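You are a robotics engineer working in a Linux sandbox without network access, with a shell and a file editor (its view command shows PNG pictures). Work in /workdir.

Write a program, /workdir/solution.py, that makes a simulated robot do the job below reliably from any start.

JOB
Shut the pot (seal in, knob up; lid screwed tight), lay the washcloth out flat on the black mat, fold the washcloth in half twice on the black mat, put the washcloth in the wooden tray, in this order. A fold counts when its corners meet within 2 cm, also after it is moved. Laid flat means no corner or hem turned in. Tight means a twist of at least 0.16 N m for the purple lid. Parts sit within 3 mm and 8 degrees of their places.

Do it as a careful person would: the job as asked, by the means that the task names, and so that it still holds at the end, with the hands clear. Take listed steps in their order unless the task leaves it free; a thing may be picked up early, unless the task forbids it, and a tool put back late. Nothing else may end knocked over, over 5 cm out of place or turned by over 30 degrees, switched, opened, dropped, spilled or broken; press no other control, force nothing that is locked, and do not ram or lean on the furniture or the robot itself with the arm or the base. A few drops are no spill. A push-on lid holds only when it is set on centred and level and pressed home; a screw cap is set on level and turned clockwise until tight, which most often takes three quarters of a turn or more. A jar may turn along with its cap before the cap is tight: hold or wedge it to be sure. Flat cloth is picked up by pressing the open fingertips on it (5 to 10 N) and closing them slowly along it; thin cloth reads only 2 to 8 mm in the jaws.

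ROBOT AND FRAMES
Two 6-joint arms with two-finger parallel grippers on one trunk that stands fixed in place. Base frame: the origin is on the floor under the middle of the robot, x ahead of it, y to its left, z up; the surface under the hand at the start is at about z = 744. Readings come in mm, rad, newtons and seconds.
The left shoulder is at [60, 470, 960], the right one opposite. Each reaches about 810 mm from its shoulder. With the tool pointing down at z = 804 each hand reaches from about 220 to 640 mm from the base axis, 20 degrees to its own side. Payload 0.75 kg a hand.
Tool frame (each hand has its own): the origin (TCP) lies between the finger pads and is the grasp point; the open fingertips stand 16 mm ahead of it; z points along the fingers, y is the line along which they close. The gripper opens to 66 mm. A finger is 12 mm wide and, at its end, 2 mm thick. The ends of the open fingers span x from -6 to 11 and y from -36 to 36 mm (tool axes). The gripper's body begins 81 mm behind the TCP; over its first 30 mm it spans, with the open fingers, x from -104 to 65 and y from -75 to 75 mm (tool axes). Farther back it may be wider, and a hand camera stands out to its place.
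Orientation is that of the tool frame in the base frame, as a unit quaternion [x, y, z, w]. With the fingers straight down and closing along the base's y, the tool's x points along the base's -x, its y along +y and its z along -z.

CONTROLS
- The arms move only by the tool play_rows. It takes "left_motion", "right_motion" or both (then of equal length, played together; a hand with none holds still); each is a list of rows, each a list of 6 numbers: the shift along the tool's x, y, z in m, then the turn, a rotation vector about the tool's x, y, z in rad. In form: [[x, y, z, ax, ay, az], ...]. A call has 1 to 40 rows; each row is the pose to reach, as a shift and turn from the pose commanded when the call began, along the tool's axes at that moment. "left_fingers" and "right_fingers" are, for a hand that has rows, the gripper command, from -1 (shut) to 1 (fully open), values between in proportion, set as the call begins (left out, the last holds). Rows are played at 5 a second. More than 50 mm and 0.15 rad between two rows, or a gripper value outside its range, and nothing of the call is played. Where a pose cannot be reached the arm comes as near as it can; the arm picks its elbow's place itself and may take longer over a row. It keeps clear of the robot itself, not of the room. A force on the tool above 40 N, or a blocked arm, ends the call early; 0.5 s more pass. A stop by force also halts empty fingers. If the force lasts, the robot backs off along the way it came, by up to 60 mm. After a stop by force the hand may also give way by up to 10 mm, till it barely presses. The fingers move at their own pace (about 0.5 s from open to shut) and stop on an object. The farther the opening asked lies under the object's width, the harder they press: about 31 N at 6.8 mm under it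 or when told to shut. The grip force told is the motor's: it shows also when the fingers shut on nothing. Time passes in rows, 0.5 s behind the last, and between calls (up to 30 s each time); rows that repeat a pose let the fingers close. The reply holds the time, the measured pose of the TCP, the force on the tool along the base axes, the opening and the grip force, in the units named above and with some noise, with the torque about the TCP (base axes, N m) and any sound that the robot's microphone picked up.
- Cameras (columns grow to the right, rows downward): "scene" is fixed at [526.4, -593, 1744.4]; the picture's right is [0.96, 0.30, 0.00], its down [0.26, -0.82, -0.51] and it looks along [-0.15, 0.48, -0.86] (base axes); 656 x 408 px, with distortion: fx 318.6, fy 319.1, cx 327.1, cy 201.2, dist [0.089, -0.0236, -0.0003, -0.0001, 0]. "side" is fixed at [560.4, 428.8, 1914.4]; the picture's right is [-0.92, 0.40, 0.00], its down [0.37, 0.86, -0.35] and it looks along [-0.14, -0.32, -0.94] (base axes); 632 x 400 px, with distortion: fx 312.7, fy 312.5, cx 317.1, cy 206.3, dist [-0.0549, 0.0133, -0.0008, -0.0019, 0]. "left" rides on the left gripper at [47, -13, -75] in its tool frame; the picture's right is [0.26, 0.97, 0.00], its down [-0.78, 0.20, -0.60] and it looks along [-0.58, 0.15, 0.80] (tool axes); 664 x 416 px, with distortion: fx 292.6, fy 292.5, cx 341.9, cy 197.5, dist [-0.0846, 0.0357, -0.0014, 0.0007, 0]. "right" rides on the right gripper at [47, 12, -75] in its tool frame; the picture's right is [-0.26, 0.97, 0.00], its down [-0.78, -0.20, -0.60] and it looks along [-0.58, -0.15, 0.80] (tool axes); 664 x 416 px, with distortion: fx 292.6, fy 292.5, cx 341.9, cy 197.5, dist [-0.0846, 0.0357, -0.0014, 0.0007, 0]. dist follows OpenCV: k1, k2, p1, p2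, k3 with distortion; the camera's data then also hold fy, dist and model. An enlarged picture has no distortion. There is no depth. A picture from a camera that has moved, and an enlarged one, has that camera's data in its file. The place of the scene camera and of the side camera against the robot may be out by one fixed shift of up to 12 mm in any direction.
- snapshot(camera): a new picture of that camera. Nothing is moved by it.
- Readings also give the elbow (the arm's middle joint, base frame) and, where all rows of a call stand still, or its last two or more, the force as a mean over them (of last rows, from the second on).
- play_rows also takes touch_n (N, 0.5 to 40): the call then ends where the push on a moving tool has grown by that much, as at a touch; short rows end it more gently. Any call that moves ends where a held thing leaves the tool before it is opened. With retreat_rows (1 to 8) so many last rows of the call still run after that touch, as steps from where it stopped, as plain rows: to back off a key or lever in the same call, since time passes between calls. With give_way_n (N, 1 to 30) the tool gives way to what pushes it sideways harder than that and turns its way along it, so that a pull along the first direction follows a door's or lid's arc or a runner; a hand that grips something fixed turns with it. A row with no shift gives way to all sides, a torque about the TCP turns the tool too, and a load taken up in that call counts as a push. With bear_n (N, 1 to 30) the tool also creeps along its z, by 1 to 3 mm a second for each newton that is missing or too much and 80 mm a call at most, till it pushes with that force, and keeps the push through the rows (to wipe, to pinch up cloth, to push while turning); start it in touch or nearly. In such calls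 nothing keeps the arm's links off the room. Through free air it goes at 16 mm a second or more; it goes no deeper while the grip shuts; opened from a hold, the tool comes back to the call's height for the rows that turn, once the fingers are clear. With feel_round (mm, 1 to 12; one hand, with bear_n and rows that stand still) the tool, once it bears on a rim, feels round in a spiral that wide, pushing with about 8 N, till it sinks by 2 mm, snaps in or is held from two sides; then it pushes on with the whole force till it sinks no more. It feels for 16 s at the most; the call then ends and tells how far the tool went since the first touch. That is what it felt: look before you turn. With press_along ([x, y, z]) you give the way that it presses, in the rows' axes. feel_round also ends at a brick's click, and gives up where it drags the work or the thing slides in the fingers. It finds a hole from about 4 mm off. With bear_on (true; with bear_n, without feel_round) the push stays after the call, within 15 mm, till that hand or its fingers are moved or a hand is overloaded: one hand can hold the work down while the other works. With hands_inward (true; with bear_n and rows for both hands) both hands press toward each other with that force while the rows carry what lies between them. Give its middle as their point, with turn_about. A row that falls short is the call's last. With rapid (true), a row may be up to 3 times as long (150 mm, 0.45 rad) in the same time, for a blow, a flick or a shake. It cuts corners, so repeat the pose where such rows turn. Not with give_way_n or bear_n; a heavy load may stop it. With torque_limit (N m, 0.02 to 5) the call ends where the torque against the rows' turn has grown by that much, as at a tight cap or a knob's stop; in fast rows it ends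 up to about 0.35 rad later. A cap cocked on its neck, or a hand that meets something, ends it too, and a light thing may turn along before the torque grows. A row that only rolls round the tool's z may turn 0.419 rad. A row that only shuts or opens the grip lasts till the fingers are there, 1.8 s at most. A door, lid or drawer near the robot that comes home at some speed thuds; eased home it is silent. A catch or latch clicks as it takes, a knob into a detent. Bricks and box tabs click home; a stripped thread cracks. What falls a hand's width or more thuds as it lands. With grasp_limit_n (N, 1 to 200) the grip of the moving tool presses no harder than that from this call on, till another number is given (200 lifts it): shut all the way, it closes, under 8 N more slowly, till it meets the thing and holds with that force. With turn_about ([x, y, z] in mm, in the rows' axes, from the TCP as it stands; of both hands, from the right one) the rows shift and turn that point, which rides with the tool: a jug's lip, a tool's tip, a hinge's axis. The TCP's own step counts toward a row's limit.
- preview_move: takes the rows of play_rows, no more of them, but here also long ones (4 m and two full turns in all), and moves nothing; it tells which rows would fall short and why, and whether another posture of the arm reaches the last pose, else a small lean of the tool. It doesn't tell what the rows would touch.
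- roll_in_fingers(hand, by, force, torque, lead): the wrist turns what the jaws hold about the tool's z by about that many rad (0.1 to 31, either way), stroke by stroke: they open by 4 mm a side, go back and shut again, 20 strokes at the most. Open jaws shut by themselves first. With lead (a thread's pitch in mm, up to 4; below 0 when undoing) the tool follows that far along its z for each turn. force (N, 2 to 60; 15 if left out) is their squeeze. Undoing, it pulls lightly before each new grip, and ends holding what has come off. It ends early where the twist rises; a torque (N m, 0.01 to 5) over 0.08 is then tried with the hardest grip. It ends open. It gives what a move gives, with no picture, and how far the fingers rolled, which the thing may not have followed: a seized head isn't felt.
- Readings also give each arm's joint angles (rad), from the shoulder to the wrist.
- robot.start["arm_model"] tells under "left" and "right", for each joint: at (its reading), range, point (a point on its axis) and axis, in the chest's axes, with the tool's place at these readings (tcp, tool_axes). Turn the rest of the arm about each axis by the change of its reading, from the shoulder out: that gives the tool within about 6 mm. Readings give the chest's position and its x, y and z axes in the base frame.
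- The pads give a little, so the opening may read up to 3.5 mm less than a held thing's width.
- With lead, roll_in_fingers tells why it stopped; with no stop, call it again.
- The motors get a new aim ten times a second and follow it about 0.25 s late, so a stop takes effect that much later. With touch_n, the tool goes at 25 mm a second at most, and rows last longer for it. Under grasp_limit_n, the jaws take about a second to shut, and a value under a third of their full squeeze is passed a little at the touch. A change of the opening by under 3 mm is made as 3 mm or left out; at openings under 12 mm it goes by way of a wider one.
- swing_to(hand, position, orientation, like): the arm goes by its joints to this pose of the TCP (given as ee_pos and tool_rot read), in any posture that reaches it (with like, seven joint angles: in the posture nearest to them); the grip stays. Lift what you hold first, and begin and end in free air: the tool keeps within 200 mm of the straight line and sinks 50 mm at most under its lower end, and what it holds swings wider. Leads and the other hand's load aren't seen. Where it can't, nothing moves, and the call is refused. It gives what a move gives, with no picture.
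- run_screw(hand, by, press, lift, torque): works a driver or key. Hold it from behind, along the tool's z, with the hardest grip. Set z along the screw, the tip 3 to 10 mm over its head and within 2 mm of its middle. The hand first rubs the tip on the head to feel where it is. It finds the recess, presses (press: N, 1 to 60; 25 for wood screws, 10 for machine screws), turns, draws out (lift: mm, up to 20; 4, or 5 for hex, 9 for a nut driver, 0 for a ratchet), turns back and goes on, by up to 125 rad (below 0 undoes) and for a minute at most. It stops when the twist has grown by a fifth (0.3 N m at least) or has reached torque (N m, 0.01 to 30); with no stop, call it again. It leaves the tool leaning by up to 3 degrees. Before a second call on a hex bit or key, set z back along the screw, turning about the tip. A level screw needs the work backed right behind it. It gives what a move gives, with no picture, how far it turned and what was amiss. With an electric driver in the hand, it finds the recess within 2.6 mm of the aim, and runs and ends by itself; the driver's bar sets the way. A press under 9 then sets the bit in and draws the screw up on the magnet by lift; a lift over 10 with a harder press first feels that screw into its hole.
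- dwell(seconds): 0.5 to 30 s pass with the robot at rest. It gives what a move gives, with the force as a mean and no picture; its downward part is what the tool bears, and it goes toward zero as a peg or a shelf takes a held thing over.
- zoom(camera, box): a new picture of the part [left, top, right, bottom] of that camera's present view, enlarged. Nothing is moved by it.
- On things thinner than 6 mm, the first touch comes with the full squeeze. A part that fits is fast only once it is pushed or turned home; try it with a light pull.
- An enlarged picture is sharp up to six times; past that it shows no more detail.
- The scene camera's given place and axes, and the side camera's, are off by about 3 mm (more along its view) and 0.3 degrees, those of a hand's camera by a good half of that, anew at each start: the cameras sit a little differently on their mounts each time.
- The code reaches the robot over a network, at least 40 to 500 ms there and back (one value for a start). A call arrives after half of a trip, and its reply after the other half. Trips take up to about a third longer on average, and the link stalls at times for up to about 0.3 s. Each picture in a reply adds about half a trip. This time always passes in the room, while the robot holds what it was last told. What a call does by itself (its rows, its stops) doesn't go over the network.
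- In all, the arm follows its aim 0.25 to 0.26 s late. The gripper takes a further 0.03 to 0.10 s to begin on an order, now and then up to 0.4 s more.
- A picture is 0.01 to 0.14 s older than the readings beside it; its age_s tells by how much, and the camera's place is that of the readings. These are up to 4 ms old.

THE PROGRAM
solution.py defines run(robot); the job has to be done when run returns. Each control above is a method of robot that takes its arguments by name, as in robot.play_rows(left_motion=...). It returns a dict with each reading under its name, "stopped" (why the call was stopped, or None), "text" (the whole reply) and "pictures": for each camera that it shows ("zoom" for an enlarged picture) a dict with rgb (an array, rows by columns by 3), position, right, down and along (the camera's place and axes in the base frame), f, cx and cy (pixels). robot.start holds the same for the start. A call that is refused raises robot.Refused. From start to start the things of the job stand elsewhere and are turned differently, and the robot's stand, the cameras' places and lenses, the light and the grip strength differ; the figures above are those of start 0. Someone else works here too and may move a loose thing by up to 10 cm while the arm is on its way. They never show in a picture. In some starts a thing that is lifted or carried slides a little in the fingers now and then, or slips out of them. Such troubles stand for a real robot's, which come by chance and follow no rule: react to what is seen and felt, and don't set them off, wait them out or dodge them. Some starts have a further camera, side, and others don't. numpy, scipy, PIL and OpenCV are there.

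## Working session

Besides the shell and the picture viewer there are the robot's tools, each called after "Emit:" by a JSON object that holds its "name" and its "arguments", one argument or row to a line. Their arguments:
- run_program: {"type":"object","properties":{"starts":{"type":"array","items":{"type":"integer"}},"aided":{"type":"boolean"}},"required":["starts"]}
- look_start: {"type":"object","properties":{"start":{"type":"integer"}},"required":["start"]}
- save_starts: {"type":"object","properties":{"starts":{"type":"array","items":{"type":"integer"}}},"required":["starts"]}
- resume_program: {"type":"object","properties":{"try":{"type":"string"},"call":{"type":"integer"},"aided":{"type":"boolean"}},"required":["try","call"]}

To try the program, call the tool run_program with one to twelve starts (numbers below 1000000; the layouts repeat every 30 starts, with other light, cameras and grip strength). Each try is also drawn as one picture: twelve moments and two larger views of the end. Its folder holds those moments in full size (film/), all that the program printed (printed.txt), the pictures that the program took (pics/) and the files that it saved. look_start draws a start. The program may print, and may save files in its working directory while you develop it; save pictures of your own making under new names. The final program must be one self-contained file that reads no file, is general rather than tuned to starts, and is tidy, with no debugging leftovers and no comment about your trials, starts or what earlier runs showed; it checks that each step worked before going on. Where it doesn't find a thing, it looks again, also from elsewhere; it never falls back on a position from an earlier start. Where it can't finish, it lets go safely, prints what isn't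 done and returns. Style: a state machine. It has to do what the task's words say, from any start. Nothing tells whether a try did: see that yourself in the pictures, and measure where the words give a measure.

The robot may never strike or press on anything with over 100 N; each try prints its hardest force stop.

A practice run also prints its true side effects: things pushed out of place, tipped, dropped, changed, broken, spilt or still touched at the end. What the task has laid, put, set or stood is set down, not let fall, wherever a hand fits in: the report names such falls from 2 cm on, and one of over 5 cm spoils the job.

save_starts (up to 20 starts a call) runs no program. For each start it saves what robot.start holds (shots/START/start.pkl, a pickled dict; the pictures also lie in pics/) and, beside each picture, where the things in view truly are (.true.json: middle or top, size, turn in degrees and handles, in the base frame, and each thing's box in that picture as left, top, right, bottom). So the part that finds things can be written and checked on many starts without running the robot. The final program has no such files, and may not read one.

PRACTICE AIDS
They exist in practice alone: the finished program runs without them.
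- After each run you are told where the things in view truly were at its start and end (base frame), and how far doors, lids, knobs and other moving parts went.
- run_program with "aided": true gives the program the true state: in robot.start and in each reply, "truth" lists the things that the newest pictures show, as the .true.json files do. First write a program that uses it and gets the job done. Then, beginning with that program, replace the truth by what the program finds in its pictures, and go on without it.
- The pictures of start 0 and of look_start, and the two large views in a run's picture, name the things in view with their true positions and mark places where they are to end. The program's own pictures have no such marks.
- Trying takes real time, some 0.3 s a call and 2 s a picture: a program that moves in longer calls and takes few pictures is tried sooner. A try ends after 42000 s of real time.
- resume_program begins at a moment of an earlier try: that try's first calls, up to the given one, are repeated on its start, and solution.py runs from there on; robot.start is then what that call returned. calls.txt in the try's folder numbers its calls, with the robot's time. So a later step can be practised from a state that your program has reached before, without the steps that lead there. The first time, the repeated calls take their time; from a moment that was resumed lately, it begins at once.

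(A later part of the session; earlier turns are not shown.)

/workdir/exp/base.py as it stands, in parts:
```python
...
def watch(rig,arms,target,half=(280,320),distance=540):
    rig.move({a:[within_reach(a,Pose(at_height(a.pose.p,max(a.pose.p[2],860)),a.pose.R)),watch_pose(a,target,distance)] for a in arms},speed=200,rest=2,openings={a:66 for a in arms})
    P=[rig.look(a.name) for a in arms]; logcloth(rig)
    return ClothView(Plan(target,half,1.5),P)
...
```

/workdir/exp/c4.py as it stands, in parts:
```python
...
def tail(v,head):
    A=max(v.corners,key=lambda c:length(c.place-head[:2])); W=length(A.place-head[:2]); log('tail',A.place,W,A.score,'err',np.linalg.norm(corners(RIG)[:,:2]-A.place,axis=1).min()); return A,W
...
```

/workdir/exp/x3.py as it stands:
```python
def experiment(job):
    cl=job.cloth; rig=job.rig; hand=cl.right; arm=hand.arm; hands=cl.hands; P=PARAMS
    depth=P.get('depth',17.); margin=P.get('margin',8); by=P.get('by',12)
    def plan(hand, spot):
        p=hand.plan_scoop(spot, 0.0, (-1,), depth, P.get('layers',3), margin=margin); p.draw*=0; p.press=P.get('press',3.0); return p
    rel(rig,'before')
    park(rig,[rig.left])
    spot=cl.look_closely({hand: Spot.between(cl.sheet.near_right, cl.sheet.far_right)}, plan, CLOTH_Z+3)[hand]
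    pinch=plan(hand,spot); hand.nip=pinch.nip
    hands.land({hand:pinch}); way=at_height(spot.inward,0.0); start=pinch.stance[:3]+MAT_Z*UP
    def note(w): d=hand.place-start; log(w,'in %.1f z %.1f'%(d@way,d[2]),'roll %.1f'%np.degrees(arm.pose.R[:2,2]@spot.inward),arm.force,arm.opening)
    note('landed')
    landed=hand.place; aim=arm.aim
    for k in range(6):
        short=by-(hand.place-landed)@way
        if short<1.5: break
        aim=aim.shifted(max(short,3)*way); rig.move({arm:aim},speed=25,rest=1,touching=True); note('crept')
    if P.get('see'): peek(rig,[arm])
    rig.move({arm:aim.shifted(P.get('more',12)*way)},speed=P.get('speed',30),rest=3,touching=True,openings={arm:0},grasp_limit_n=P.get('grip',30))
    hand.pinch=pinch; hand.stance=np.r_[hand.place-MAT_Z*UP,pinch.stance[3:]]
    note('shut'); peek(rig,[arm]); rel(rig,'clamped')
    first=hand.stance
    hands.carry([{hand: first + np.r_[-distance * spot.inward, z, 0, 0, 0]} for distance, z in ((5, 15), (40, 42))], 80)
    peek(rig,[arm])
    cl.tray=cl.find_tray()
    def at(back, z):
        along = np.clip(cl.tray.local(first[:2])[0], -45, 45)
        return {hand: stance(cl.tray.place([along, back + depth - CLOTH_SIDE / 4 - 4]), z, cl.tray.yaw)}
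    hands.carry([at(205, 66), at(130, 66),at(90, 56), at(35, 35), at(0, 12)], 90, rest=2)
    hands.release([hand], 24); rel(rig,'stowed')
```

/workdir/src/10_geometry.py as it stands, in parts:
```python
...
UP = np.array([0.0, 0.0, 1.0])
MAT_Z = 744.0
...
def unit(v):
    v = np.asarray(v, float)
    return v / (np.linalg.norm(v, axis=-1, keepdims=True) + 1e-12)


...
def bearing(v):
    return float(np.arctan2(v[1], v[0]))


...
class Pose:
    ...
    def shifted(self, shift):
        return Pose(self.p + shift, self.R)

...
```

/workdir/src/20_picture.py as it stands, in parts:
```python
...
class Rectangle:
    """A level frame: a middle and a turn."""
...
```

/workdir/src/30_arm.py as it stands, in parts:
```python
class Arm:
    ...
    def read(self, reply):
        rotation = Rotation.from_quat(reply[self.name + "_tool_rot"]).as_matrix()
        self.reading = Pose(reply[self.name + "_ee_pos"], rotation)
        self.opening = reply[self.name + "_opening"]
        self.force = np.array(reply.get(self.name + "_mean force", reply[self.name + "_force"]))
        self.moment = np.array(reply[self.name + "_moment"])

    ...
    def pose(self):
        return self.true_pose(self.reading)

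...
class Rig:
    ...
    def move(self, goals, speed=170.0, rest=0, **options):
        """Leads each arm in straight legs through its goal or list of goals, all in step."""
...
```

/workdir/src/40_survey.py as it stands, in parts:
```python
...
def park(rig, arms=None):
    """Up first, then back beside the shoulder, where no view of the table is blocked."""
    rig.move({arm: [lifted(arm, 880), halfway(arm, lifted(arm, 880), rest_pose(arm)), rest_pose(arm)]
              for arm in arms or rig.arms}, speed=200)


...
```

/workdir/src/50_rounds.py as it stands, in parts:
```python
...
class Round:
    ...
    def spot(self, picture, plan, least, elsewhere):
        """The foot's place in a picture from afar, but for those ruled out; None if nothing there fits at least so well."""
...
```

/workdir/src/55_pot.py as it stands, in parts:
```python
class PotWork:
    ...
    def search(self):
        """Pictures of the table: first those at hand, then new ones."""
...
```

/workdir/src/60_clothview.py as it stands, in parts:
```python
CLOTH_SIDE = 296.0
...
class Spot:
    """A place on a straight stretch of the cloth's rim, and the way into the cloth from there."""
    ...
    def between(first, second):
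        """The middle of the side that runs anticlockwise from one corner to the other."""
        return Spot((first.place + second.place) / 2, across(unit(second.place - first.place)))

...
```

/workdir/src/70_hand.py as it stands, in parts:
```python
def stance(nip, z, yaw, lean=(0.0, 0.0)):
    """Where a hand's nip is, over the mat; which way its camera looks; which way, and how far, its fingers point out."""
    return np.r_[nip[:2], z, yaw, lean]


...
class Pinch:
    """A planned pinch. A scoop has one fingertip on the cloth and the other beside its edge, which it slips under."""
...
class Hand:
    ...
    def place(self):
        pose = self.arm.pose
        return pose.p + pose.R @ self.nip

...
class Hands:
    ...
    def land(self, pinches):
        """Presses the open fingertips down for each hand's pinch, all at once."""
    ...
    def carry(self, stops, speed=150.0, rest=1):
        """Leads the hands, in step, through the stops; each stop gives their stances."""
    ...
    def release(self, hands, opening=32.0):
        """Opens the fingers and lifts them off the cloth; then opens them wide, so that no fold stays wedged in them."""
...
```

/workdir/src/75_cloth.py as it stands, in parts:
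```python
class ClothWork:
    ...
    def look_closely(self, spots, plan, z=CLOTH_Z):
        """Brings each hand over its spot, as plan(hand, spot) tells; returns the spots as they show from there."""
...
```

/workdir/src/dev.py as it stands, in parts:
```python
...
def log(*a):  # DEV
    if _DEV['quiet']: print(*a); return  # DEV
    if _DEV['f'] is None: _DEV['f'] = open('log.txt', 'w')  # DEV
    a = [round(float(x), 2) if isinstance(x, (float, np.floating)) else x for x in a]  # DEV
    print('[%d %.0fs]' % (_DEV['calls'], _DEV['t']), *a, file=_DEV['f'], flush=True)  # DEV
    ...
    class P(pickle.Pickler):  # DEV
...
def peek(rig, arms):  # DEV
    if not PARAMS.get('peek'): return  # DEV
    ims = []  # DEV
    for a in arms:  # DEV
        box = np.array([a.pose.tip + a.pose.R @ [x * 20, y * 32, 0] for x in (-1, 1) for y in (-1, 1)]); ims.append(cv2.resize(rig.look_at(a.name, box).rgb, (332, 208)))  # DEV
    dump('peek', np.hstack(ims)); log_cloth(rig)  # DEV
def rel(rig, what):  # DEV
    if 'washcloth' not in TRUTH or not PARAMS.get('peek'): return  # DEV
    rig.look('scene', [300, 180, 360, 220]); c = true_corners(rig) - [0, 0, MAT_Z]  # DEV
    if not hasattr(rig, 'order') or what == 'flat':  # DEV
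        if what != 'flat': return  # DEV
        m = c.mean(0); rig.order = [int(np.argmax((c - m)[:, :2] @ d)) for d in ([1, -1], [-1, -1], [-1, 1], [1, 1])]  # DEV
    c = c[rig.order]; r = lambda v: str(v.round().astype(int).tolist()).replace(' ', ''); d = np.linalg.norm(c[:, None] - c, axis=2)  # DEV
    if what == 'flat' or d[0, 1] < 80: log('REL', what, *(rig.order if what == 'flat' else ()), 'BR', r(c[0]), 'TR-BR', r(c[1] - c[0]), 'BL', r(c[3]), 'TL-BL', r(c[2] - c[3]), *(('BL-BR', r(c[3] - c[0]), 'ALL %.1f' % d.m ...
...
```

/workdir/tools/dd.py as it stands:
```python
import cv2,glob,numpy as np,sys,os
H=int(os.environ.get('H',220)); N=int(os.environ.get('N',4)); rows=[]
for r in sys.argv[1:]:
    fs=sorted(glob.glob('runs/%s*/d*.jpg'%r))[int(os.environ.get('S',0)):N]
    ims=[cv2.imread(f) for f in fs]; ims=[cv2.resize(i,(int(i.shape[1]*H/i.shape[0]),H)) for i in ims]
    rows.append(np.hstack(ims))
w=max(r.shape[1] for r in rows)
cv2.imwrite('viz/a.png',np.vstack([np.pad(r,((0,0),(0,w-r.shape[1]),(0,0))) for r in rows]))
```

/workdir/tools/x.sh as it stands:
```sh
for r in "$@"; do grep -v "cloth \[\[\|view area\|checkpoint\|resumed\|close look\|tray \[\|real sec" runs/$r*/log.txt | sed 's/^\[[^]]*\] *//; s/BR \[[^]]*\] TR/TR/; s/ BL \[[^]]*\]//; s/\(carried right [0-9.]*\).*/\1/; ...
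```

```bash
cd /workdir && cat > tools/st6.py <<'E'
import glob,re,sys,numpy as np
a=np.array([[np.cos(.25),np.sin(.25)],[-np.sin(.25),np.cos(.25)]])
def parse(l): return {k:np.array(eval(x),float) for k,x in re.findall(r' (BR|BL|TR-BR|TL-BL|BL-BR) (\[[^]]*\])',l)}
def vec(s): return np.array(s.split(),float)
for r in sys.argv[1:]:
  for f in sorted(glob.glob('runs/%s_*/log.txt'%r)):
    for l in open(f):
        if 'REL tail' in l: tail=parse(l); ests=[]; plan=None
        elif 'TAIL off plan' in l:
            v=[vec(x) for x in re.findall(r'\[([-\d. ]+)\]',l)]; ests.append(v[-1])
            if plan is None: plan=v[-1]-v[0]@a
        elif 'carried left' in l: L=vec(re.findall(r'\[([-\d. ]+)\]',l)[0])
        elif 'carried right' in l: R=vec(re.findall(r'\[([-\d. ]+)\]',l)[0])
        elif 'REL placed' in l: pl=parse(l); Lp=L; Rp=R
        elif 'REL fold2' in l and plan is not None and 'BR' in tail:
            v=parse(l)
            if 'BL-BR' not in v: continue
            br=tail['BR'][:2]; t=a@tail['TR-BR'][:2]; g=lambda p:'%3.0f,%3.0f'%tuple(a@(p[:2]-br))
            print(f[5:-8].replace('start','').ljust(7),'t %3.0f,%3.0f z %2.0f %2.0f'%(*t,tail['BR'][2],tail['BR'][2]+tail['TR-BR'][2]),'plan',g(plan),'est',g(ests[0]),g(ests[-1]),'L',g(Lp),'R',g(Rp),'BR',g(v['BR']),'B',g(v['BL']),'T',g(v['BL']+v['TL-BL']))
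E
python3 tools/st6.py 183 192
```

```text
183_30  t  -3, 10 z  1  9 plan -29,  9 est  -1, 11  -3, 12 L -22,-10 R -132,  9 BR   0,  0 B -12, 28 T -23, 17
183_32  t  -1,  8 z  1  9 plan  -1,-13 est  -2, 10  -3,  9 L -15,-15 R -121, -9 BR   0,  0 B  14,  2 T  10, 10
183_34  t  -3,  1 z  1  5 plan  27, 10 est  -3, -1  -3,  0 L -19,-25 R -122,-28 BR   0,  0 B  -9, -1 T -10,  2
183_34  t  -6, 11 z  5  4 plan   1,  2 est  -3,  4  -3,  4 L -15,-18 R -124,-10 BR   0,  0 B  -7,  1 T  -8,  3
183_36  t   3,  0 z  1  7 plan   4,-18 est   2,  1   2, -0 L -10,-24 R -119,-20 BR   0,  0 B  11, -9 T   7,  2
183_37  t  -6, 10 z  1  3 plan   4,  9 est  -5,  3  -5,  4 L -22,-18 R -126,-18 BR   1, -0 B  -6, 11 T  -9, 10
183_39  t  -4,  5 z  4 10 plan   3,-13 est  -2,  4  -1,  2 L -17,-22 R -122,-15 BR   1, -0 B   5, -1 T  -1,  1
183_41  t  -7,  2 z  2  8 plan  -6,-16 est  -3,  2  -3,  1 L -18,-22 R -125,-16 BR   0,  0 B   1, -2 T  -4,  1
183_42  t -10,  9 z  7  4 plan -16, 12 est  -5,  4  -5,  4 L -17,-18 R -125,-21 BR   1, -0 B  -2, 11 T  -7, 13
183_42  t  -5,  5 z  1  8 plan  -6, -1 est  -3,  2  -2,  2 L -20,-20 R -122, -3 BR   0,  0 B  -4,  3 T  -4,  6
183_43  t  -6,  8 z  1 16 plan   1,  1 est  -4, 11  -4, 11 L -17,-14 R -122, -9 BR   0,  0 B   2,  9 T   1, 10
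183_43  t  -8,  8 z  3 15 plan  14,  7 est  -5,  5  -4,  5 L -17,-20 R -127,-10 BR   0,  0 B  -5,  6 T -15,  8
183_43  t  -9, 10 z  1  2 plan   2,  3 est  -6,  4  -6,  3 L -19,-21 R -129,-11 BR   0,  0 B  -9,  6 T  -6, -0
183_44  t   1, -1 z  1 10 plan  18,-14 est   1,  1   2,  0 L -10,-25 R -121,-26 BR   0,  0 B   8, -9 T   4, -0
183_45  t   6, -1 z  1  9 plan  18,-18 est   5, -0   4, -1 L  -7,-27 R -115,-21 BR   0,  0 B  14,-10 T  10,  2
183_47  t  -2,  1 z  2  3 plan   2, -4 est  -3, -1  -2, -1 L -17,-23 R -129,-15 BR   0,  0 B  -3,  1 T  -8,  5
192_101 t  -6, 12 z  8 13 plan  -4,  5 est  -4, 16  -4, 15 L -17,-10 R -127, -1 BR   1,  2 B   2, 12 T   1, 14
192_103 t  -5,  9 z  1  9 plan  -1,  3 est  -6, 10  -6, 10 L -18,-15 R -128, -3 BR   0,  0 B  -6, 14 T  -6, 17
192_107 t  -1,  0 z  1  7 plan  -6,-11 est  -1,  1  -1,  1 L -19,-24 R -123,-12 BR   0,  0 B   1, -3 T  -4,  3
192_107 t  -6, 15 z 14 16 plan  -7,  7 est   1, 12  -3, 19 L -19, -1 R -124,  2 BR   4,  4 B  -5, 20 T  -6, 25
192_113 t  -4,  4 z  6  8 plan  26,-12 est  -3,  4  -3,  4 L -17,-21 R -130,-19 BR  -1,  0 B  -5,  2 T  -8,  4
192_72  t -14, 11 z  6 10 plan -19,  8 est  -7,  5  -7,  5 L -27,-14 R -130,  4 BR   1,  1 B  -6, 16 T  -9, 15
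192_72  t  -6, 21 z 12 14 plan -18, 12 est  -4, 23  -5, 23 L -22, -0 R -127, 12 BR   1,  2 B  -4, 26 T  -5, 29
192_72  t  -6, 15 z  1  4 plan  -7,  3 est  -8, 14  -5,  5 L -21,-18 R -131, -6 BR   1, -0 B  -8,  9 T  -7, 11
192_90  t -13, 11 z  3  1 plan -11,  2 est  -9,  4  -8,  5 L -25,-18 R -134, -3 BR  -0, -1 B -16, 10 T -17, 11
192_93  t   4, -1 z  6  9 plan   4, -5 est   5, -1   4, -1 L -12,-22 R -118, -3 BR   0,  1 B   8, -6 T   7,  2
192_93  t -12,  8 z  5 10 plan -10, 10 est  -6,  3  -5,  3 L -26,-22 R -127,-10 BR   1, -0 B  -8,  5 T  -9, 10
192_94  t  -5,  6 z  1  8 plan   1, 12 est  -3,  3  -5,  8 L -18,-13 R -126,-11 BR   0,  0 B  -6, 15 T  -6, 16
192_95  t  -5, 18 z 11 10 plan   4, 11 est  -5, 19  -5, 19 L -21, -2 R -122, -4 BR   3,  4 B  -3, 24 T  -5, 25
192_99  t  -4,  7 z 14 13 plan   2, -8 est  -2, 10  -2,  8 L -15,-18 R -118,-20 BR   5, -0 B  -8,  2 T   1,  3
192_99  t  -5, 10 z  1  7 plan  -5, -4 est  -4, 12  -4, 11 L -19,-15 R -123, -2 BR   0,  0 B  -5,  6 T  -7, 10
```

```bash
cd /workdir && echo "['212', dict(depth=19,margin=6,by=2,more=13,layers=2.4,see=1,press=3), dict(depth=21,margin=6,by=2,more=14,layers=3.2,see=1,press=3), dict(depth=21,margin=6,by=2,more=14,layers=4.5,see=1,press=3)]" > queue.txt
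```

```text
(no output)
```

Emit:
{"name": "resume_program", "arguments": {
  "try": "192_start99",
  "call": 267,
  "aided": true
}}

```text
start 99: the program ran to its end; ended at 495 s after 13 calls; force stops 0; side effects: none; picture: runs/212_start99/film.png
truly, at the start (base frame, mm): body butter pot middle [306.0, 319.0, 766.0], turned -93.0 degrees; white seal middle [394.0, 351.0, 746.0], turned 6.0 degrees; purple lid middle [368.0, 487.0, 750.0], turned 169.0 degrees; washcloth middle [550.0, 413.0, 762.0], its own corners [[563.0, 410.0, 741.0], [593.0, 322.0, 746.0], [496.0, 465.0, 741.0], [568.0, 547.0, 744.0]], 24% lying open; black mat top [490.0, 50.0, 744.0], turned -90.0 degrees; cloth tray top [534.0, -301.0, 746.0], turned -90.0 degrees
truly, at the end (base frame, mm): body butter pot middle [306.0, 319.0, 766.0], turned -93.0 degrees; white seal middle [394.0, 351.0, 746.0], turned 6.0 degrees; purple lid middle [368.0, 487.0, 750.0], turned 169.0 degrees; washcloth middle [400.0, 10.0, 749.0], its own corners [[453.0, 93.0, 754.0], [441.0, 102.0, 747.0], [448.0, 96.0, 757.0], [441.0, 91.0, 757.0]], 27% lying open; black mat top [490.0, 50.0, 744.0], turned -90.0 degrees; cloth tray top [534.0, -301.0, 746.0], turned -90.0 degrees; wooden tray middle [534.0, -301.0, 754.0], turned -90.0 degrees
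EXC
```

Emit:
{"name": "resume_program", "arguments": {
  "try": "192_start99",
  "call": 267,
  "aided": true
}}

```text
start 99: the program ran to its end; ended at 506 s after 21 calls; force stops 0; side effects: none; picture: runs/213_start99/film.png
truly, at the start (base frame, mm): body butter pot middle [306.0, 319.0, 766.0], turned -93.0 degrees; white seal middle [394.0, 351.0, 746.0], turned 6.0 degrees; purple lid middle [368.0, 487.0, 750.0], turned 169.0 degrees; washcloth middle [550.0, 413.0, 762.0], its own corners [[563.0, 410.0, 741.0], [593.0, 322.0, 746.0], [496.0, 465.0, 741.0], [568.0, 547.0, 744.0]], 24% lying open; black mat top [490.0, 50.0, 744.0], turned -90.0 degrees; cloth tray top [534.0, -301.0, 746.0], turned -90.0 degrees
truly, at the end (base frame, mm): body butter pot middle [306.0, 319.0, 766.0], turned -93.0 degrees; white seal middle [394.0, 351.0, 746.0], turned 6.0 degrees; purple lid middle [368.0, 487.0, 750.0], turned 169.0 degrees; washcloth middle [485.0, -271.0, 752.0], its own corners [[551.0, -196.0, 755.0], [540.0, -191.0, 771.0], [550.0, -202.0, 770.0], [556.0, -224.0, 751.0]], 27% lying open; black mat top [490.0, 50.0, 744.0], turned -90.0 degrees; cloth tray top [534.0, -301.0, 746.0], turned -90.0 degrees; wooden tray middle [534.0, -301.0, 754.0], turned -90.0 degrees
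```

Emit:
{"name": "resume_program", "arguments": {
  "try": "192_start99",
  "call": 267,
  "aided": true
}}

```text
start 99: the program ran to its end; ended at 505 s after 20 calls; force stops 0; side effects: none; picture: runs/214_start99/film.png
truly, at the start (base frame, mm): body butter pot middle [306.0, 319.0, 766.0], turned -93.0 degrees; white seal middle [394.0, 351.0, 746.0], turned 6.0 degrees; purple lid middle [368.0, 487.0, 750.0], turned 169.0 degrees; washcloth middle [550.0, 413.0, 762.0], its own corners [[563.0, 410.0, 741.0], [593.0, 322.0, 746.0], [496.0, 465.0, 741.0], [568.0, 547.0, 744.0]], 24% lying open; black mat top [490.0, 50.0, 744.0], turned -90.0 degrees; cloth tray top [534.0, -301.0, 746.0], turned -90.0 degrees
truly, at the end (base frame, mm): body butter pot middle [306.0, 319.0, 766.0], turned -93.0 degrees; white seal middle [394.0, 351.0, 746.0], turned 6.0 degrees; purple lid middle [368.0, 487.0, 750.0], turned 169.0 degrees; washcloth middle [489.0, -273.0, 752.0], its own corners [[557.0, -197.0, 754.0], [548.0, -193.0, 769.0], [566.0, -215.0, 756.0], [566.0, -234.0, 750.0]], 28% lying open; black mat top [490.0, 50.0, 744.0], turned -90.0 degrees; cloth tray top [534.0, -301.0, 746.0], turned -90.0 degrees; wooden tray middle [534.0, -301.0, 754.0], turned -90.0 degrees
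```

```bash
cd /workdir && sh tools/x.sh 212 213 214 | grep -v "^  \|Traceback\|before"; S=1 H=180 python3 tools/dd.py 212 213 214
```

```text
VAR 0 {'depth': 19, 'margin': 6, 'by': 2, 'more': 13, 'layers': 2.4, 'see': 1, 'press': 3}
landed in -0.7 z -0.0 roll 8.3 [-1.7 -2.3  6.3] 25.2
crept in -0.4 z -0.0 roll 8.0 [-6.7 -9.9  7.3] 25.5
crept in 0.2 z -0.1 roll 7.9 [-8.5 -9.1  9.6] 25.5
shut in 7.6 z 0.3 roll 7.8 [-5.4 -9.7  7.9] 0.0
REL clamped TR-BR [-12,9,-7] TL-BL [7,5,0] BL-BR [-12,-2,2] ALL 16.6 
carried right 0.0
<run_path>.Trouble: the cloth slipped or the hand was stopped

VAR 1 {'depth': 21, 'margin': 6, 'by': 2, 'more': 14, 'layers': 3.2, 'see': 1, 'press': 3}
landed in 0.4 z 0.0 roll 10.2 [ 0.6 -0.2  7.1] 26.9
crept in 0.5 z -0.0 roll 9.9 [-3.5 -4.8  7.4] 26.9
crept in 0.8 z 0.0 roll 9.9 [-7.  -9.1  8. ] 27.2
crept in 1.6 z 0.0 roll 9.7 [-7.4 -9.6  8.1] 27.2
shut in 9.5 z -0.2 roll 9.8 [-5.2 -9.8  7.4] 2.0
REL clamped TR-BR [-15,13,-7] TL-BL [-5,15,1] BL-BR [2,-11,1] ALL 30.5 
carried right 2.0
carried right 1.7
REL stowed TR-BR [-11,5,16] TL-BL [-6,22,19] BL-BR [5,-28,-4] ALL 41.8 
VAR 2 {'depth': 21, 'margin': 6, 'by': 2, 'more': 14, 'layers': 4.5, 'see': 1, 'press': 3}
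landed in -0.4 z 0.4 roll 14.5 [2.4 1.2 8.8] 26.9
crept in -0.3 z 0.3 roll 14.2 [-4.9 -6.9  6.6] 26.9
crept in 0.4 z 0.1 roll 14.1 [-7.  -8.2  7.7] 27.2
shut in 9.7 z -0.4 roll 14.1 [-4.4 -8.3  4.9] 2.0
REL clamped TR-BR [-10,7,-1] TL-BL [-4,15,4] BL-BR [19,-31,-5] ALL 48.0 
carried right 2.0
carried right 1.7
REL stowed TR-BR [-9,4,15] TL-BL [0,19,6] BL-BR [9,-37,-4] ALL 48.6 
```

View /workdir/viz/a.png

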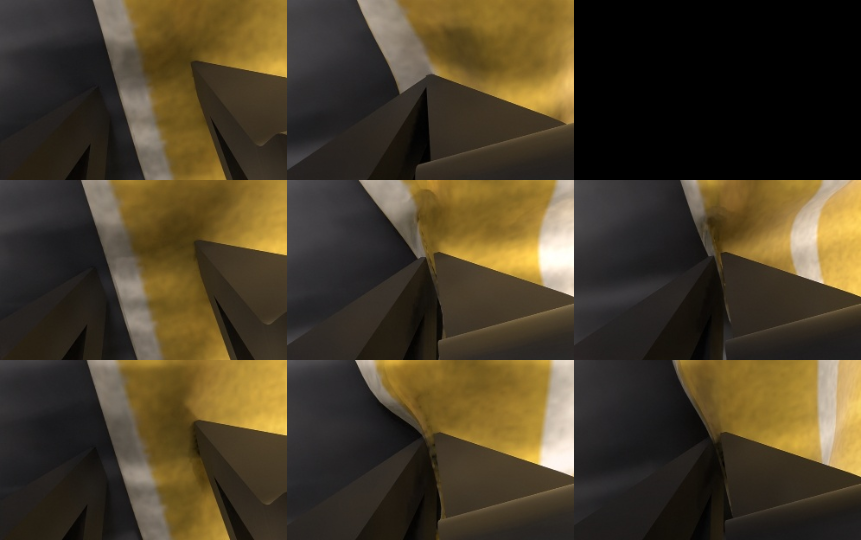

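```bash
cd /workdir && python3 - <<'E'
s=open('exp/x3.py').read()
s=s.replace("spot=cl.look_closely({hand: Spot.between(cl.sheet.near_right, cl.sheet.far_right)}","mid=Spot.between(cl.sheet.near_right, cl.sheet.far_right); out=unit(cl.sheet.far_right.place-cl.sheet.near_right.place); off=P.get('off',0)\n    spot=cl.look_closely({hand: Spot(mid.place+off*out,mid.inward)}")
a=s.index("    first=hand.stance")
s=s[:a]+'''    if arm.opening<0.3: return
    first=hand.stance; drag=unit(off*out-74*spot.inward)
    hands.carry([{hand: first + np.r_[distance * drag, z, 0, 0, 0]} for distance, z in ((5, 15), (40, 42))], 80)
    peek(rig,[arm])
    hands.carry([{hand: first + np.r_[distance * drag, z, 0, 0, 0]} for distance, z in ((80, 64), (110, 50),(130,30),(150,9))], 90,rest=2)
    hands.release([hand], 24); rel(rig,'stowed')
    cl.watch([hand],first[:2]+70*drag,130)
'''
open('exp/x4.py','w').write(s)
E
echo "['215', dict(off=45,depth=21,margin=6,by=2,more=16,layers=3.2,press=3), dict(off=45,depth=18,margin=13,by=10,more=18,layers=1.5,press=2), dict(off=45,depth=18,margin=13,by=10,more=18,layers=1.5,press=2)]" > queue.txt; ./mk 'peek=1,keep=0,queue=1' exp/x4.py
```

```text
(no output)
```

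Emit:
{"name": "resume_program", "arguments": {
  "try": "192_start99",
  "call": 267,
  "aided": true
}}

```text
start 99: the program ran to its end; ended at 507 s after 22 calls; force stops 0; side effects: none; picture: runs/215_start99/film.png
truly, at the start (base frame, mm): body butter pot middle [306.0, 319.0, 766.0], turned -93.0 degrees; white seal middle [394.0, 351.0, 746.0], turned 6.0 degrees; purple lid middle [368.0, 487.0, 750.0], turned 169.0 degrees; washcloth middle [550.0, 413.0, 762.0], its own corners [[563.0, 410.0, 741.0], [593.0, 322.0, 746.0], [496.0, 465.0, 741.0], [568.0, 547.0, 744.0]], 24% lying open; black mat top [490.0, 50.0, 744.0], turned -90.0 degrees; cloth tray top [534.0, -301.0, 746.0], turned -90.0 degrees
truly, at the end (base frame, mm): body butter pot middle [306.0, 319.0, 766.0], turned -93.0 degrees; white seal middle [394.0, 351.0, 746.0], turned 6.0 degrees; purple lid middle [368.0, 487.0, 750.0], turned 169.0 degrees; washcloth middle [513.0, -72.0, 749.0], its own corners [[561.0, 11.0, 752.0], [544.0, 25.0, 745.0], [548.0, 22.0, 755.0], [575.0, -5.0, 746.0]], 28% lying open; black mat top [490.0, 50.0, 744.0], turned -90.0 degrees; cloth tray top [534.0, -301.0, 746.0], turned -90.0 degrees
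```

Emit:
{"name": "resume_program", "arguments": {
  "try": "192_start99",
  "call": 267,
  "aided": true
}}

```text
start 99: the program ran to its end; ended at 508 s after 22 calls; force stops 0; side effects: none; picture: runs/216_start99/film.png
truly, at the start (base frame, mm): body butter pot middle [306.0, 319.0, 766.0], turned -93.0 degrees; white seal middle [394.0, 351.0, 746.0], turned 6.0 degrees; purple lid middle [368.0, 487.0, 750.0], turned 169.0 degrees; washcloth middle [550.0, 413.0, 762.0], its own corners [[563.0, 410.0, 741.0], [593.0, 322.0, 746.0], [496.0, 465.0, 741.0], [568.0, 547.0, 744.0]], 24% lying open; black mat top [490.0, 50.0, 744.0], turned -90.0 degrees; cloth tray top [534.0, -301.0, 746.0], turned -90.0 degrees
truly, at the end (base frame, mm): body butter pot middle [306.0, 319.0, 766.0], turned -93.0 degrees; white seal middle [394.0, 351.0, 746.0], turned 6.0 degrees; purple lid middle [368.0, 487.0, 750.0], turned 169.0 degrees; washcloth middle [528.0, -67.0, 749.0], its own corners [[587.0, 9.0, 749.0], [571.0, 26.0, 745.0], [576.0, 21.0, 755.0], [575.0, 11.0, 756.0]], 27% lying open; black mat top [490.0, 50.0, 744.0], turned -90.0 degrees; cloth tray top [534.0, -301.0, 746.0], turned -90.0 degrees
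```

Emit:
{"name": "resume_program", "arguments": {
  "try": "192_start93",
  "call": 249,
  "aided": true
}}

```text
start 93: the program ran to its end; ended at 438 s after 21 calls; force stops 0; side effects: none; picture: runs/217_start93/film.png
truly, at the start (base frame, mm): body butter pot middle [446.0, 355.0, 766.0], turned 69.0 degrees; white seal middle [415.0, 537.0, 746.0], turned -52.0 degrees; purple lid middle [506.0, 480.0, 751.0], turned 1.0 degrees; washcloth middle [615.0, 383.0, 757.0], its own corners [[627.0, 353.0, 745.0], [673.0, 286.0, 741.0], [544.0, 415.0, 745.0], [616.0, 527.0, 743.0]], 33% lying open; black mat top [590.0, 0.0, 744.0], turned -90.0 degrees; cloth tray top [541.0, -382.0, 746.0], turned -90.0 degrees
truly, at the end (base frame, mm): body butter pot middle [446.0, 355.0, 766.0], turned 69.0 degrees; white seal middle [415.0, 537.0, 746.0], turned -52.0 degrees; purple lid middle [500.0, 468.0, 750.0], turned -23.0 degrees; washcloth middle [596.0, -88.0, 748.0], its own corners [[649.0, -10.0, 748.0], [665.0, -27.0, 758.0], [654.0, -5.0, 751.0], [648.0, -3.0, 750.0]], 27% lying open; black mat top [590.0, 0.0, 744.0], turned -90.0 degrees; cloth tray top [541.0, -382.0, 746.0], turned -90.0 degrees
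```

```bash
cd /workdir && sh tools/x.sh 215 216 217 | grep -v "^  \|Traceback\|before\|crept"; S=1 H=180 python3 tools/dd.py 215 216 217
```

```text
VAR 0 {'off': 45, 'depth': 21, 'margin': 6, 'by': 2, 'more': 16, 'layers': 3.2, 'press': 3}
landed in 0.4 z -0.1 roll 10.3 [0.9 0.4 6.8] 26.9
shut in 12.5 z 0.2 roll 9.8 [-5.7 -9.4  6.3] 3.1
REL clamped TR-BR [-16,13,-8] TL-BL [-12,14,1] BL-BR [0,-4,1] ALL 25.0 
carried right 3.1
carried right 3.1
REL stowed TR-BR [-17,14,-7] TL-BL [-27,27,9] BL-BR [14,-16,-6] ALL 43.2 
VAR 1 {'off': 45, 'depth': 18, 'margin': 13, 'by': 10, 'more': 18, 'layers': 1.5, 'press': 2}
landed in -1.2 z 0.9 roll 4.1 [-2.2 -2.7  6.5] 30.9
shut in 18.2 z 5.0 roll 3.6 [ -7.7 -12.9  10.6] 2.0
REL clamped TR-BR [-18,15,-7] TL-BL [5,6,0] BL-BR [-17,5,2] ALL 24.5 
carried right 2.0
carried right 2.0
REL stowed TR-BR [-16,17,-4] TL-BL [1,10,-1] BL-BR [-12,2,7] ALL 23.7 
VAR 2 {'off': 45, 'depth': 18, 'margin': 13, 'by': 10, 'more': 18, 'layers': 1.5, 'press': 2}
landed in 0.1 z 3.0 roll 4.3 [ 0.5 -0.4  5. ] 30.7
told: {'right hand out of reach, approached as far as the arm can': 'row 3 (row 3: joint 2 at its end (1 is at the shoul
shut in 16.3 z 5.0 roll 3.7 [-0.8 -3.6  4.7] 5.9
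REL clamped TR-BR [1,5,2] TL-BL [-12,21,-6] BL-BR [19,-19,10] ALL 31.0 
carried right 4.3
carried right 4.3
REL stowed TR-BR [-1,7,2] TL-BL [-11,22,-7] BL-BR [16,-17,10] ALL 30.5 
```

View /workdir/viz/a.png

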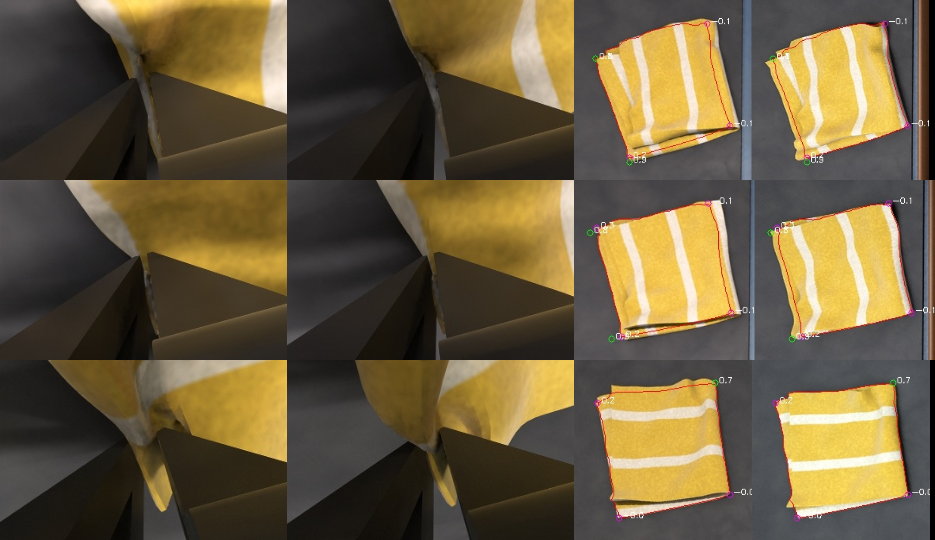

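```bash
cd /workdir; cat > tools/st7.py <<'E'
import glob,re,sys,numpy as np
a=np.array([[np.cos(.25),np.sin(.25)],[-np.sin(.25),np.cos(.25)]])
def parse(l): return {k:np.array(eval(x),float) for k,x in re.findall(r' (BR|BL|TR-BR|TL-BL|BL-BR) (\[[^]]*\])',l)}
rows=[]
for r in sys.argv[1:]:
  for f in sorted(glob.glob('runs/%s_*/log.txt'%r)):
    S={}
    for l in open(f):
        m=re.search(r'REL (\w+)',l)
        if 'stroked right' in l: by=re.findall(r'\[([-\d. ]+)\]',l)[1].split()[1]
        if m:
            S[m.group(1)]=parse(l)
            if m.group(1)=='fold2' and 'BL-BR' in S['fold2']:
                g=lambda p:'%3.0f,%3.0f'%tuple(p[:2]); s,q=S['start'],S['staggered']; t=a@S['tail']['TR-BR'][:2]
                rows.append((t[1],' '.join([f[5:-8].replace('start','').ljust(7),'L',g(s['TL-BL']),'R',g(s['TR-BR']),'by %3.0f'%float(by),'dB',g(q['BL']-s['BL']),'L',g(q['TL-BL']),'R',g(q['TR-BR']),'t',g(t),'top',g(a@S['fold2']['TL-BL'][:2])])))
for _,r in sorted(rows): print(r)
E
python3 tools/st7.py 183 192
```

```text
183_45  L  -5,  9 R  -3, -5 by  -6 dB   2,-11 L  -7, 20 R  -2, -5 t   6, -1 top  -4, 11
183_44  L  -5,  3 R  -4, -1 by  -6 dB   5,-15 L -10, 18 R  -1, -2 t   1, -1 top  -4,  9
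192_93  L   0,  8 R  -2,  0 by  -4 dB   3,-13 L  -3, 21 R  -2,  0 t   4, -1 top  -1,  8
183_36  L   0, 13 R  -1, -1 by  -5 dB   5, -5 L  -5, 18 R  -1, -1 t   3,  0 top  -4, 11
192_107 L  -2,  1 R  -3,  2 by  -5 dB   5,-17 L  -7, 18 R  -3,  2 t  -1,  0 top  -6,  7
183_34  L  -2,  4 R  -6,  1 by  -5 dB   5,-15 L  -7, 19 R  -4,  0 t  -3,  1 top  -0,  2
183_47  L  -3,  4 R  -2,  2 by  -4 dB   3,-13 L  -6, 17 R  -2,  1 t  -2,  1 top  -5,  4
183_41  L  -5,  2 R  -4,  1 by  -4 dB   4,-15 L  -9, 17 R  -4,  1 t  -7,  2 top  -5,  3
192_113 L  -5,  2 R   0,  0 by  -7 dB   3,-12 L  -7, 14 R   2, -1 t  -4,  4 top  -4,  2
183_39  L  -3, -1 R  -1, -2 by  -6 dB   4,-12 L  -7, 12 R  -1, -2 t  -4,  5 top  -6,  2
183_42  L   1,  1 R  -3, -1 by  -4 dB   3,-24 L  -2, 26 R  -3, -2 t  -5,  5 top   1,  3
192_94  L  -2,  0 R  -2, -6 by  -6 dB   4,-13 L  -6, 13 R   0, -7 t  -5,  6 top  -1,  1
192_99  L  -1,  6 R   4,  0 by  -7 dB   1,-10 L  -2, 16 R   4,  0 t  -4,  7 top   8,  1
183_32  L  -4,  2 R  -1, -7 by  -5 dB   4,-12 L  -8, 14 R  -1, -7 t  -1,  8 top  -4,  8
183_43  L  -4,  0 R  -2, -6 by  -3 dB   5,-11 L  -9, 11 R  -1, -6 t  -6,  8 top  -2,  1
183_43  L  -7,  0 R  -3, -5 by  -5 dB   9,-20 L -16, 20 R  -3, -5 t  -8,  8 top -11,  2
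192_93  L  -3,  1 R  -1, -1 by  -3 dB   4,-14 L  -7, 13 R  -1, -1 t -12,  8 top  -1,  4
183_42  L  -3, -3 R  -3,  1 by  -3 dB   4,-15 L  -7, 12 R  -3,  1 t -10,  9 top  -5,  2
192_103 L  -3,  0 R  -1, -1 by  -6 dB   4,-11 L  -7, 11 R  -1, -1 t  -5,  9 top  -0,  3
183_37  L  -3, -2 R  -5, -2 by  -5 dB   5,-11 L  -8,  8 R  -5, -3 t  -6, 10 top  -3, -0
183_30  L -20,-20 R   0, -7 by  -4 dB   4,-14 L -16, -8 R   2, -7 t  -3, 10 top -12,-10
192_99  L   3,  2 R   2, -8 by  -7 dB   5,-11 L  -2, 13 R   4, -8 t  -5, 10 top  -2,  4
183_43  L -11, -3 R  -2,  2 by  -4 dB   2,-11 L  -9, 10 R  -1,  2 t  -9, 10 top   2, -7
183_34  L -12, -4 R  -5, -3 by  -6 dB   6,-14 L -15, 13 R  -5, -4 t  -6, 11 top  -1,  2
192_72  L  -2, -3 R  -4, -1 by  -7 dB   3,-13 L  -5, 10 R  -3, -1 t -14, 11 top  -2, -1
192_90  L  -4,  5 R  -4,  3 by  -6 dB   4,-11 L  -8, 16 R  -3,  3 t -13, 11 top  -1,  0
192_101 L  -3,  2 R  -3, -4 by  -4 dB   6,-16 L  -9, 18 R  -2, -4 t  -6, 12 top  -1,  2
192_107 L  -2,  6 R  -2, -6 by  -5 dB   3, -9 L  -4, 15 R  -1, -7 t  -6, 15 top  -1,  5
192_72  L   2,  3 R   1, -6 by  -6 dB   5,-12 L  -3, 15 R   3, -7 t  -6, 15 top   0,  2
192_95  L  -2,  0 R  -2, -2 by  -4 dB   4,-13 L  -6, 13 R  -2, -2 t  -5, 18 top  -2,  1
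192_72  L  -2,  3 R  -3, -5 by  -7 dB   3,-16 L  -5, 19 R  -2, -5 t  -6, 21 top  -1,  3
```

```bash
cd /workdir && grep -n "pin\b\|pin(" src_ctx22b/*.py | head; sed -n '/def stow/,/rel(self.rig, "clamped")/p' src_ctx22b/75_cloth.py; cat exp/x3.py | head -12
```

```text
src_ctx22b/30_arm.py:164:            spin = rotation_vector(row.R)
src_ctx22b/30_arm.py:165:            spin += 2 * np.pi * unit(spin) * np.round((rows[-1][3:] - spin) @ unit(spin) / (2 * np.pi))
src_ctx22b/30_arm.py:166:            step = np.r_[row.p / 1000, spin] - rows[-1]
src_ctx22b/75_cloth.py:458:        pin = Pinch(stance(frame.place([-45, -25]), 5.0, frame.yaw, [0.2, -0.55] @ frame.axes), 0.0, spot.inward, press=self.PIN)
src_ctx22b/75_cloth.py:459:        hands.land({self.left: pin})
src_ctx22b/75_cloth.py:460:        rel(self.rig, "pinned"); log("  pin", self.left.place - MAT_Z * UP - pin.stance[:3], self.left.arm.force)  # DEV
src_ctx22b/75_cloth.py:464:            rel(self.rig, "taken"); show_hands(self.rig, "pin", 80)  # DEV
    def stow(self):
        """Takes the cloth by its second fold and draws it, low, over the rim and into the tray."""
        hand, hands, depth = self.right, self.hands, self.FOLD_DEPTH
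        self.tray = self.find_tray()
        if self.tray is None:
            raise Trouble("the tray was not found")
        spot = self.take_fold()
        rel(self.rig, "clamped")  # DEV
def experiment(job):
    cl=job.cloth; rig=job.rig; hand=cl.right; arm=hand.arm; hands=cl.hands; P=PARAMS
    depth=P.get('depth',17.); margin=P.get('margin',8); by=P.get('by',12)
    def plan(hand, spot):
        p=hand.plan_scoop(spot, 0.0, (-1,), depth, P.get('layers',3), margin=margin); p.draw*=0; p.press=P.get('press',3.0); return p
    rel(rig,'before')
    park(rig,[rig.left])
    spot=cl.look_closely({hand: Spot.between(cl.sheet.near_right, cl.sheet.far_right)}, plan, CLOTH_Z+3)[hand]
    pinch=plan(hand,spot); hand.nip=pinch.nip
    hands.land({hand:pinch}); way=at_height(spot.inward,0.0); start=pinch.stance[:3]+MAT_Z*UP
    def note(w): d=hand.place-start; log(w,'in %.1f z %.1f'%(d@way,d[2]),'roll %.1f'%np.degrees(arm.pose.R[:2,2]@spot.inward),arm.force,arm.opening)
    note('landed')
```

```bash
cd /workdir && sed -n '448,470p' src_ctx22b/75_cloth.py; python3 - <<'E'
s=open('exp/x3.py').read()
s=s.replace("    park(rig,[rig.left])\n","""    mid=Spot.between(cl.sheet.near_right, cl.sheet.far_right); L=cl.left
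    frame=Rectangle(cl.sheet.far_left.place, bearing(mid.inward)-np.pi/2)
    pin=Pinch(stance(frame.place([-P.get('px',60), -P.get('py',35)]), 5.0, frame.yaw, [0.2, -0.55] @ frame.axes), 0.0, mid.inward, P.get('pull',14)*mid.inward, press=3.0)
    L.nip=pin.nip; hands.land({L:pin}); log('pin',(L.place-MAT_Z*UP-pin.stance[:3])[:2]@mid.inward,L.arm.force); rel(rig,'pulled')
""")
s=s.replace("    first=hand.stance\n","    rig.move({L.arm:L.arm.pose.shifted(np.array([0,10,60]))},speed=80); rel(rig,'free')\n    if arm.opening<.3: return\n    first=hand.stance\n").replace("back + depth - CLOTH_SIDE / 4 - 4","back + depth - CLOTH_SIDE / 4 - 16")
open('exp/x5.py','w').write(s)
E
echo "['218', dict(depth=17,margin=9,by=2,more=13,layers=2,see=1,pull=16), dict(depth=17,margin=9,by=2,more=13,layers=2,see=1,pull=16)]" > queue.txt; ./mk 'peek=1,keep=0,queue=1' exp/x5.py
```

```text
            self.tray = tray

    def take_fold(self):
        """Scoops both plies in the middle of the second fold; the left hand pins the top one meanwhile."""
        def plan(hand, spot):
            return hand.plan_scoop(spot, 0.0, (-1,), self.FOLD_DEPTH + 4 * self.misses, 3, margin=8)

        sheet, hands = self.sheet, self.hands
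        spot = Spot.between(sheet.near_right, sheet.far_right)
        frame = Rectangle(sheet.far_left.place, bearing(spot.inward) - self.LEFTWARDS)
        pin = Pinch(stance(frame.place([-45, -25]), 5.0, frame.yaw, [0.2, -0.55] @ frame.axes), 0.0, spot.inward, press=self.PIN)
        hands.land({self.left: pin})
        rel(self.rig, "pinned"); log("  pin", self.left.place - MAT_Z * UP - pin.stance[:3], self.left.arm.force)  # DEV
        try:
            return self.take({self.right: spot}, plan, CLOTH_Z + 3, 2.3)[self.right]
        finally:
            rel(self.rig, "taken"); show_hands(self.rig, "pin", 80)  # DEV
            hands.lift([self.left])
            park(self.rig, [self.rig.left])

    def stow(self):
        """Takes the cloth by its second fold and draws it, low, over the rim and into the tray."""
        hand, hands, depth = self.right, self.hands, self.FOLD_DEPTH
```

Emit:
{"name": "resume_program", "arguments": {
  "try": "192_start99",
  "call": 267,
  "aided": true
}}

```text
start 99: the program ran to its end; ended at 511 s after 24 calls; force stops 0; side effects: none; picture: runs/218_start99/film.png
truly, at the start (base frame, mm): body butter pot middle [306.0, 319.0, 766.0], turned -93.0 degrees; white seal middle [394.0, 351.0, 746.0], turned 6.0 degrees; purple lid middle [368.0, 487.0, 750.0], turned 169.0 degrees; washcloth middle [550.0, 413.0, 762.0], its own corners [[563.0, 410.0, 741.0], [593.0, 322.0, 746.0], [496.0, 465.0, 741.0], [568.0, 547.0, 744.0]], 24% lying open; black mat top [490.0, 50.0, 744.0], turned -90.0 degrees; cloth tray top [534.0, -301.0, 746.0], turned -90.0 degrees
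truly, at the end (base frame, mm): body butter pot middle [306.0, 319.0, 766.0], turned -93.0 degrees; white seal middle [394.0, 351.0, 746.0], turned 6.0 degrees; purple lid middle [368.0, 487.0, 750.0], turned 169.0 degrees; washcloth middle [476.0, -292.0, 751.0], its own corners [[545.0, -224.0, 755.0], [535.0, -214.0, 748.0], [537.0, -213.0, 754.0], [526.0, -213.0, 752.0]], 26% lying open; black mat top [490.0, 50.0, 744.0], turned -90.0 degrees; cloth tray top [534.0, -301.0, 746.0], turned -90.0 degrees; wooden tray middle [534.0, -301.0, 754.0], turned -90.0 degrees
```

Emit:
{"name": "resume_program", "arguments": {
  "try": "192_start93",
  "call": 249,
  "aided": true
}}

```text
start 93: the program ran to its end; ended at 443 s after 23 calls; force stops 0; side effects: none; picture: runs/219_start93/film.png
truly, at the start (base frame, mm): body butter pot middle [446.0, 355.0, 766.0], turned 69.0 degrees; white seal middle [415.0, 537.0, 746.0], turned -52.0 degrees; purple lid middle [506.0, 480.0, 751.0], turned 1.0 degrees; washcloth middle [615.0, 383.0, 757.0], its own corners [[627.0, 353.0, 745.0], [673.0, 286.0, 741.0], [544.0, 415.0, 745.0], [616.0, 527.0, 743.0]], 33% lying open; black mat top [590.0, 0.0, 744.0], turned -90.0 degrees; cloth tray top [541.0, -382.0, 746.0], turned -90.0 degrees
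truly, at the end (base frame, mm): body butter pot middle [446.0, 355.0, 766.0], turned 69.0 degrees; white seal middle [415.0, 537.0, 746.0], turned -52.0 degrees; purple lid middle [500.0, 468.0, 750.0], turned -23.0 degrees; washcloth middle [500.0, -390.0, 750.0], its own corners [[567.0, -324.0, 749.0], [568.0, -320.0, 761.0], [570.0, -317.0, 753.0], [568.0, -319.0, 751.0]], 25% lying open; black mat top [590.0, 0.0, 744.0], turned -90.0 degrees; cloth tray top [541.0, -382.0, 746.0], turned -90.0 degrees; wooden tray middle [541.0, -382.0, 754.0], turned -90.0 degrees
```

```bash
cd /workdir && sh tools/x.sh 218 219 | grep -v "^  \|Traceback\|crept"; S=1 H=180 python3 tools/dd.py 218 219
```

```text
VAR 0 {'depth': 17, 'margin': 9, 'by': 2, 'more': 13, 'layers': 2, 'see': 1, 'pull': 16}
REL before TR-BR [-12,9,-6] TL-BL [8,3,1] BL-BR [-13,-1,3] ALL 16.2 
pin 9.89 [ 3.9 -5.2  1. ]
REL pulled TR-BR [-12,9,-8] TL-BL [11,1,3] BL-BR [-20,7,-2] ALL 21.3 
landed in -0.1 z 0.0 roll 6.7 [2.8 1.3 6.2] 25.8
shut in 7.5 z 5.9 roll 7.0 [-1.5 -7.2  9.8] 3.1
REL clamped TR-BR [-11,9,-7] TL-BL [11,3,2] BL-BR [-20,8,-2] ALL 21.6 
REL free TR-BR [-12,10,-9] TL-BL [11,2,2] BL-BR [-21,10,-4] ALL 23.6 
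carried right 2.0
carried right 2.4
REL stowed TR-BR [-10,10,-7] TL-BL [11,0,2] BL-BR [-19,11,-3] ALL 22.2 
VAR 1 {'depth': 17, 'margin': 9, 'by': 2, 'more': 13, 'layers': 2, 'see': 1, 'pull': 16}
REL before TR-BR [0,5,2] TL-BL [-3,8,-8] BL-BR [9,-5,11] ALL 16.2 
pin 11.37 [ 6.5 -5.1 -1.7]
REL pulled TR-BR [0,5,2] TL-BL [0,7,-10] BL-BR [1,7,12] ALL 14.2 
landed in 1.4 z 1.7 roll 6.9 [2.  2.1 9.3] 25.9
shut in 7.3 z 2.7 roll 6.5 [ -8.  -10.3   7.4] 4.3
REL clamped TR-BR [1,5,3] TL-BL [-1,7,-9] BL-BR [1,5,12] ALL 13.0 
REL free TR-BR [1,5,2] TL-BL [0,5,-8] BL-BR [1,7,11] ALL 13.1 
carried right 4.2
carried right 4.2
REL stowed TR-BR [1,5,2] TL-BL [2,3,-8] BL-BR [1,4,12] ALL 12.7 
```

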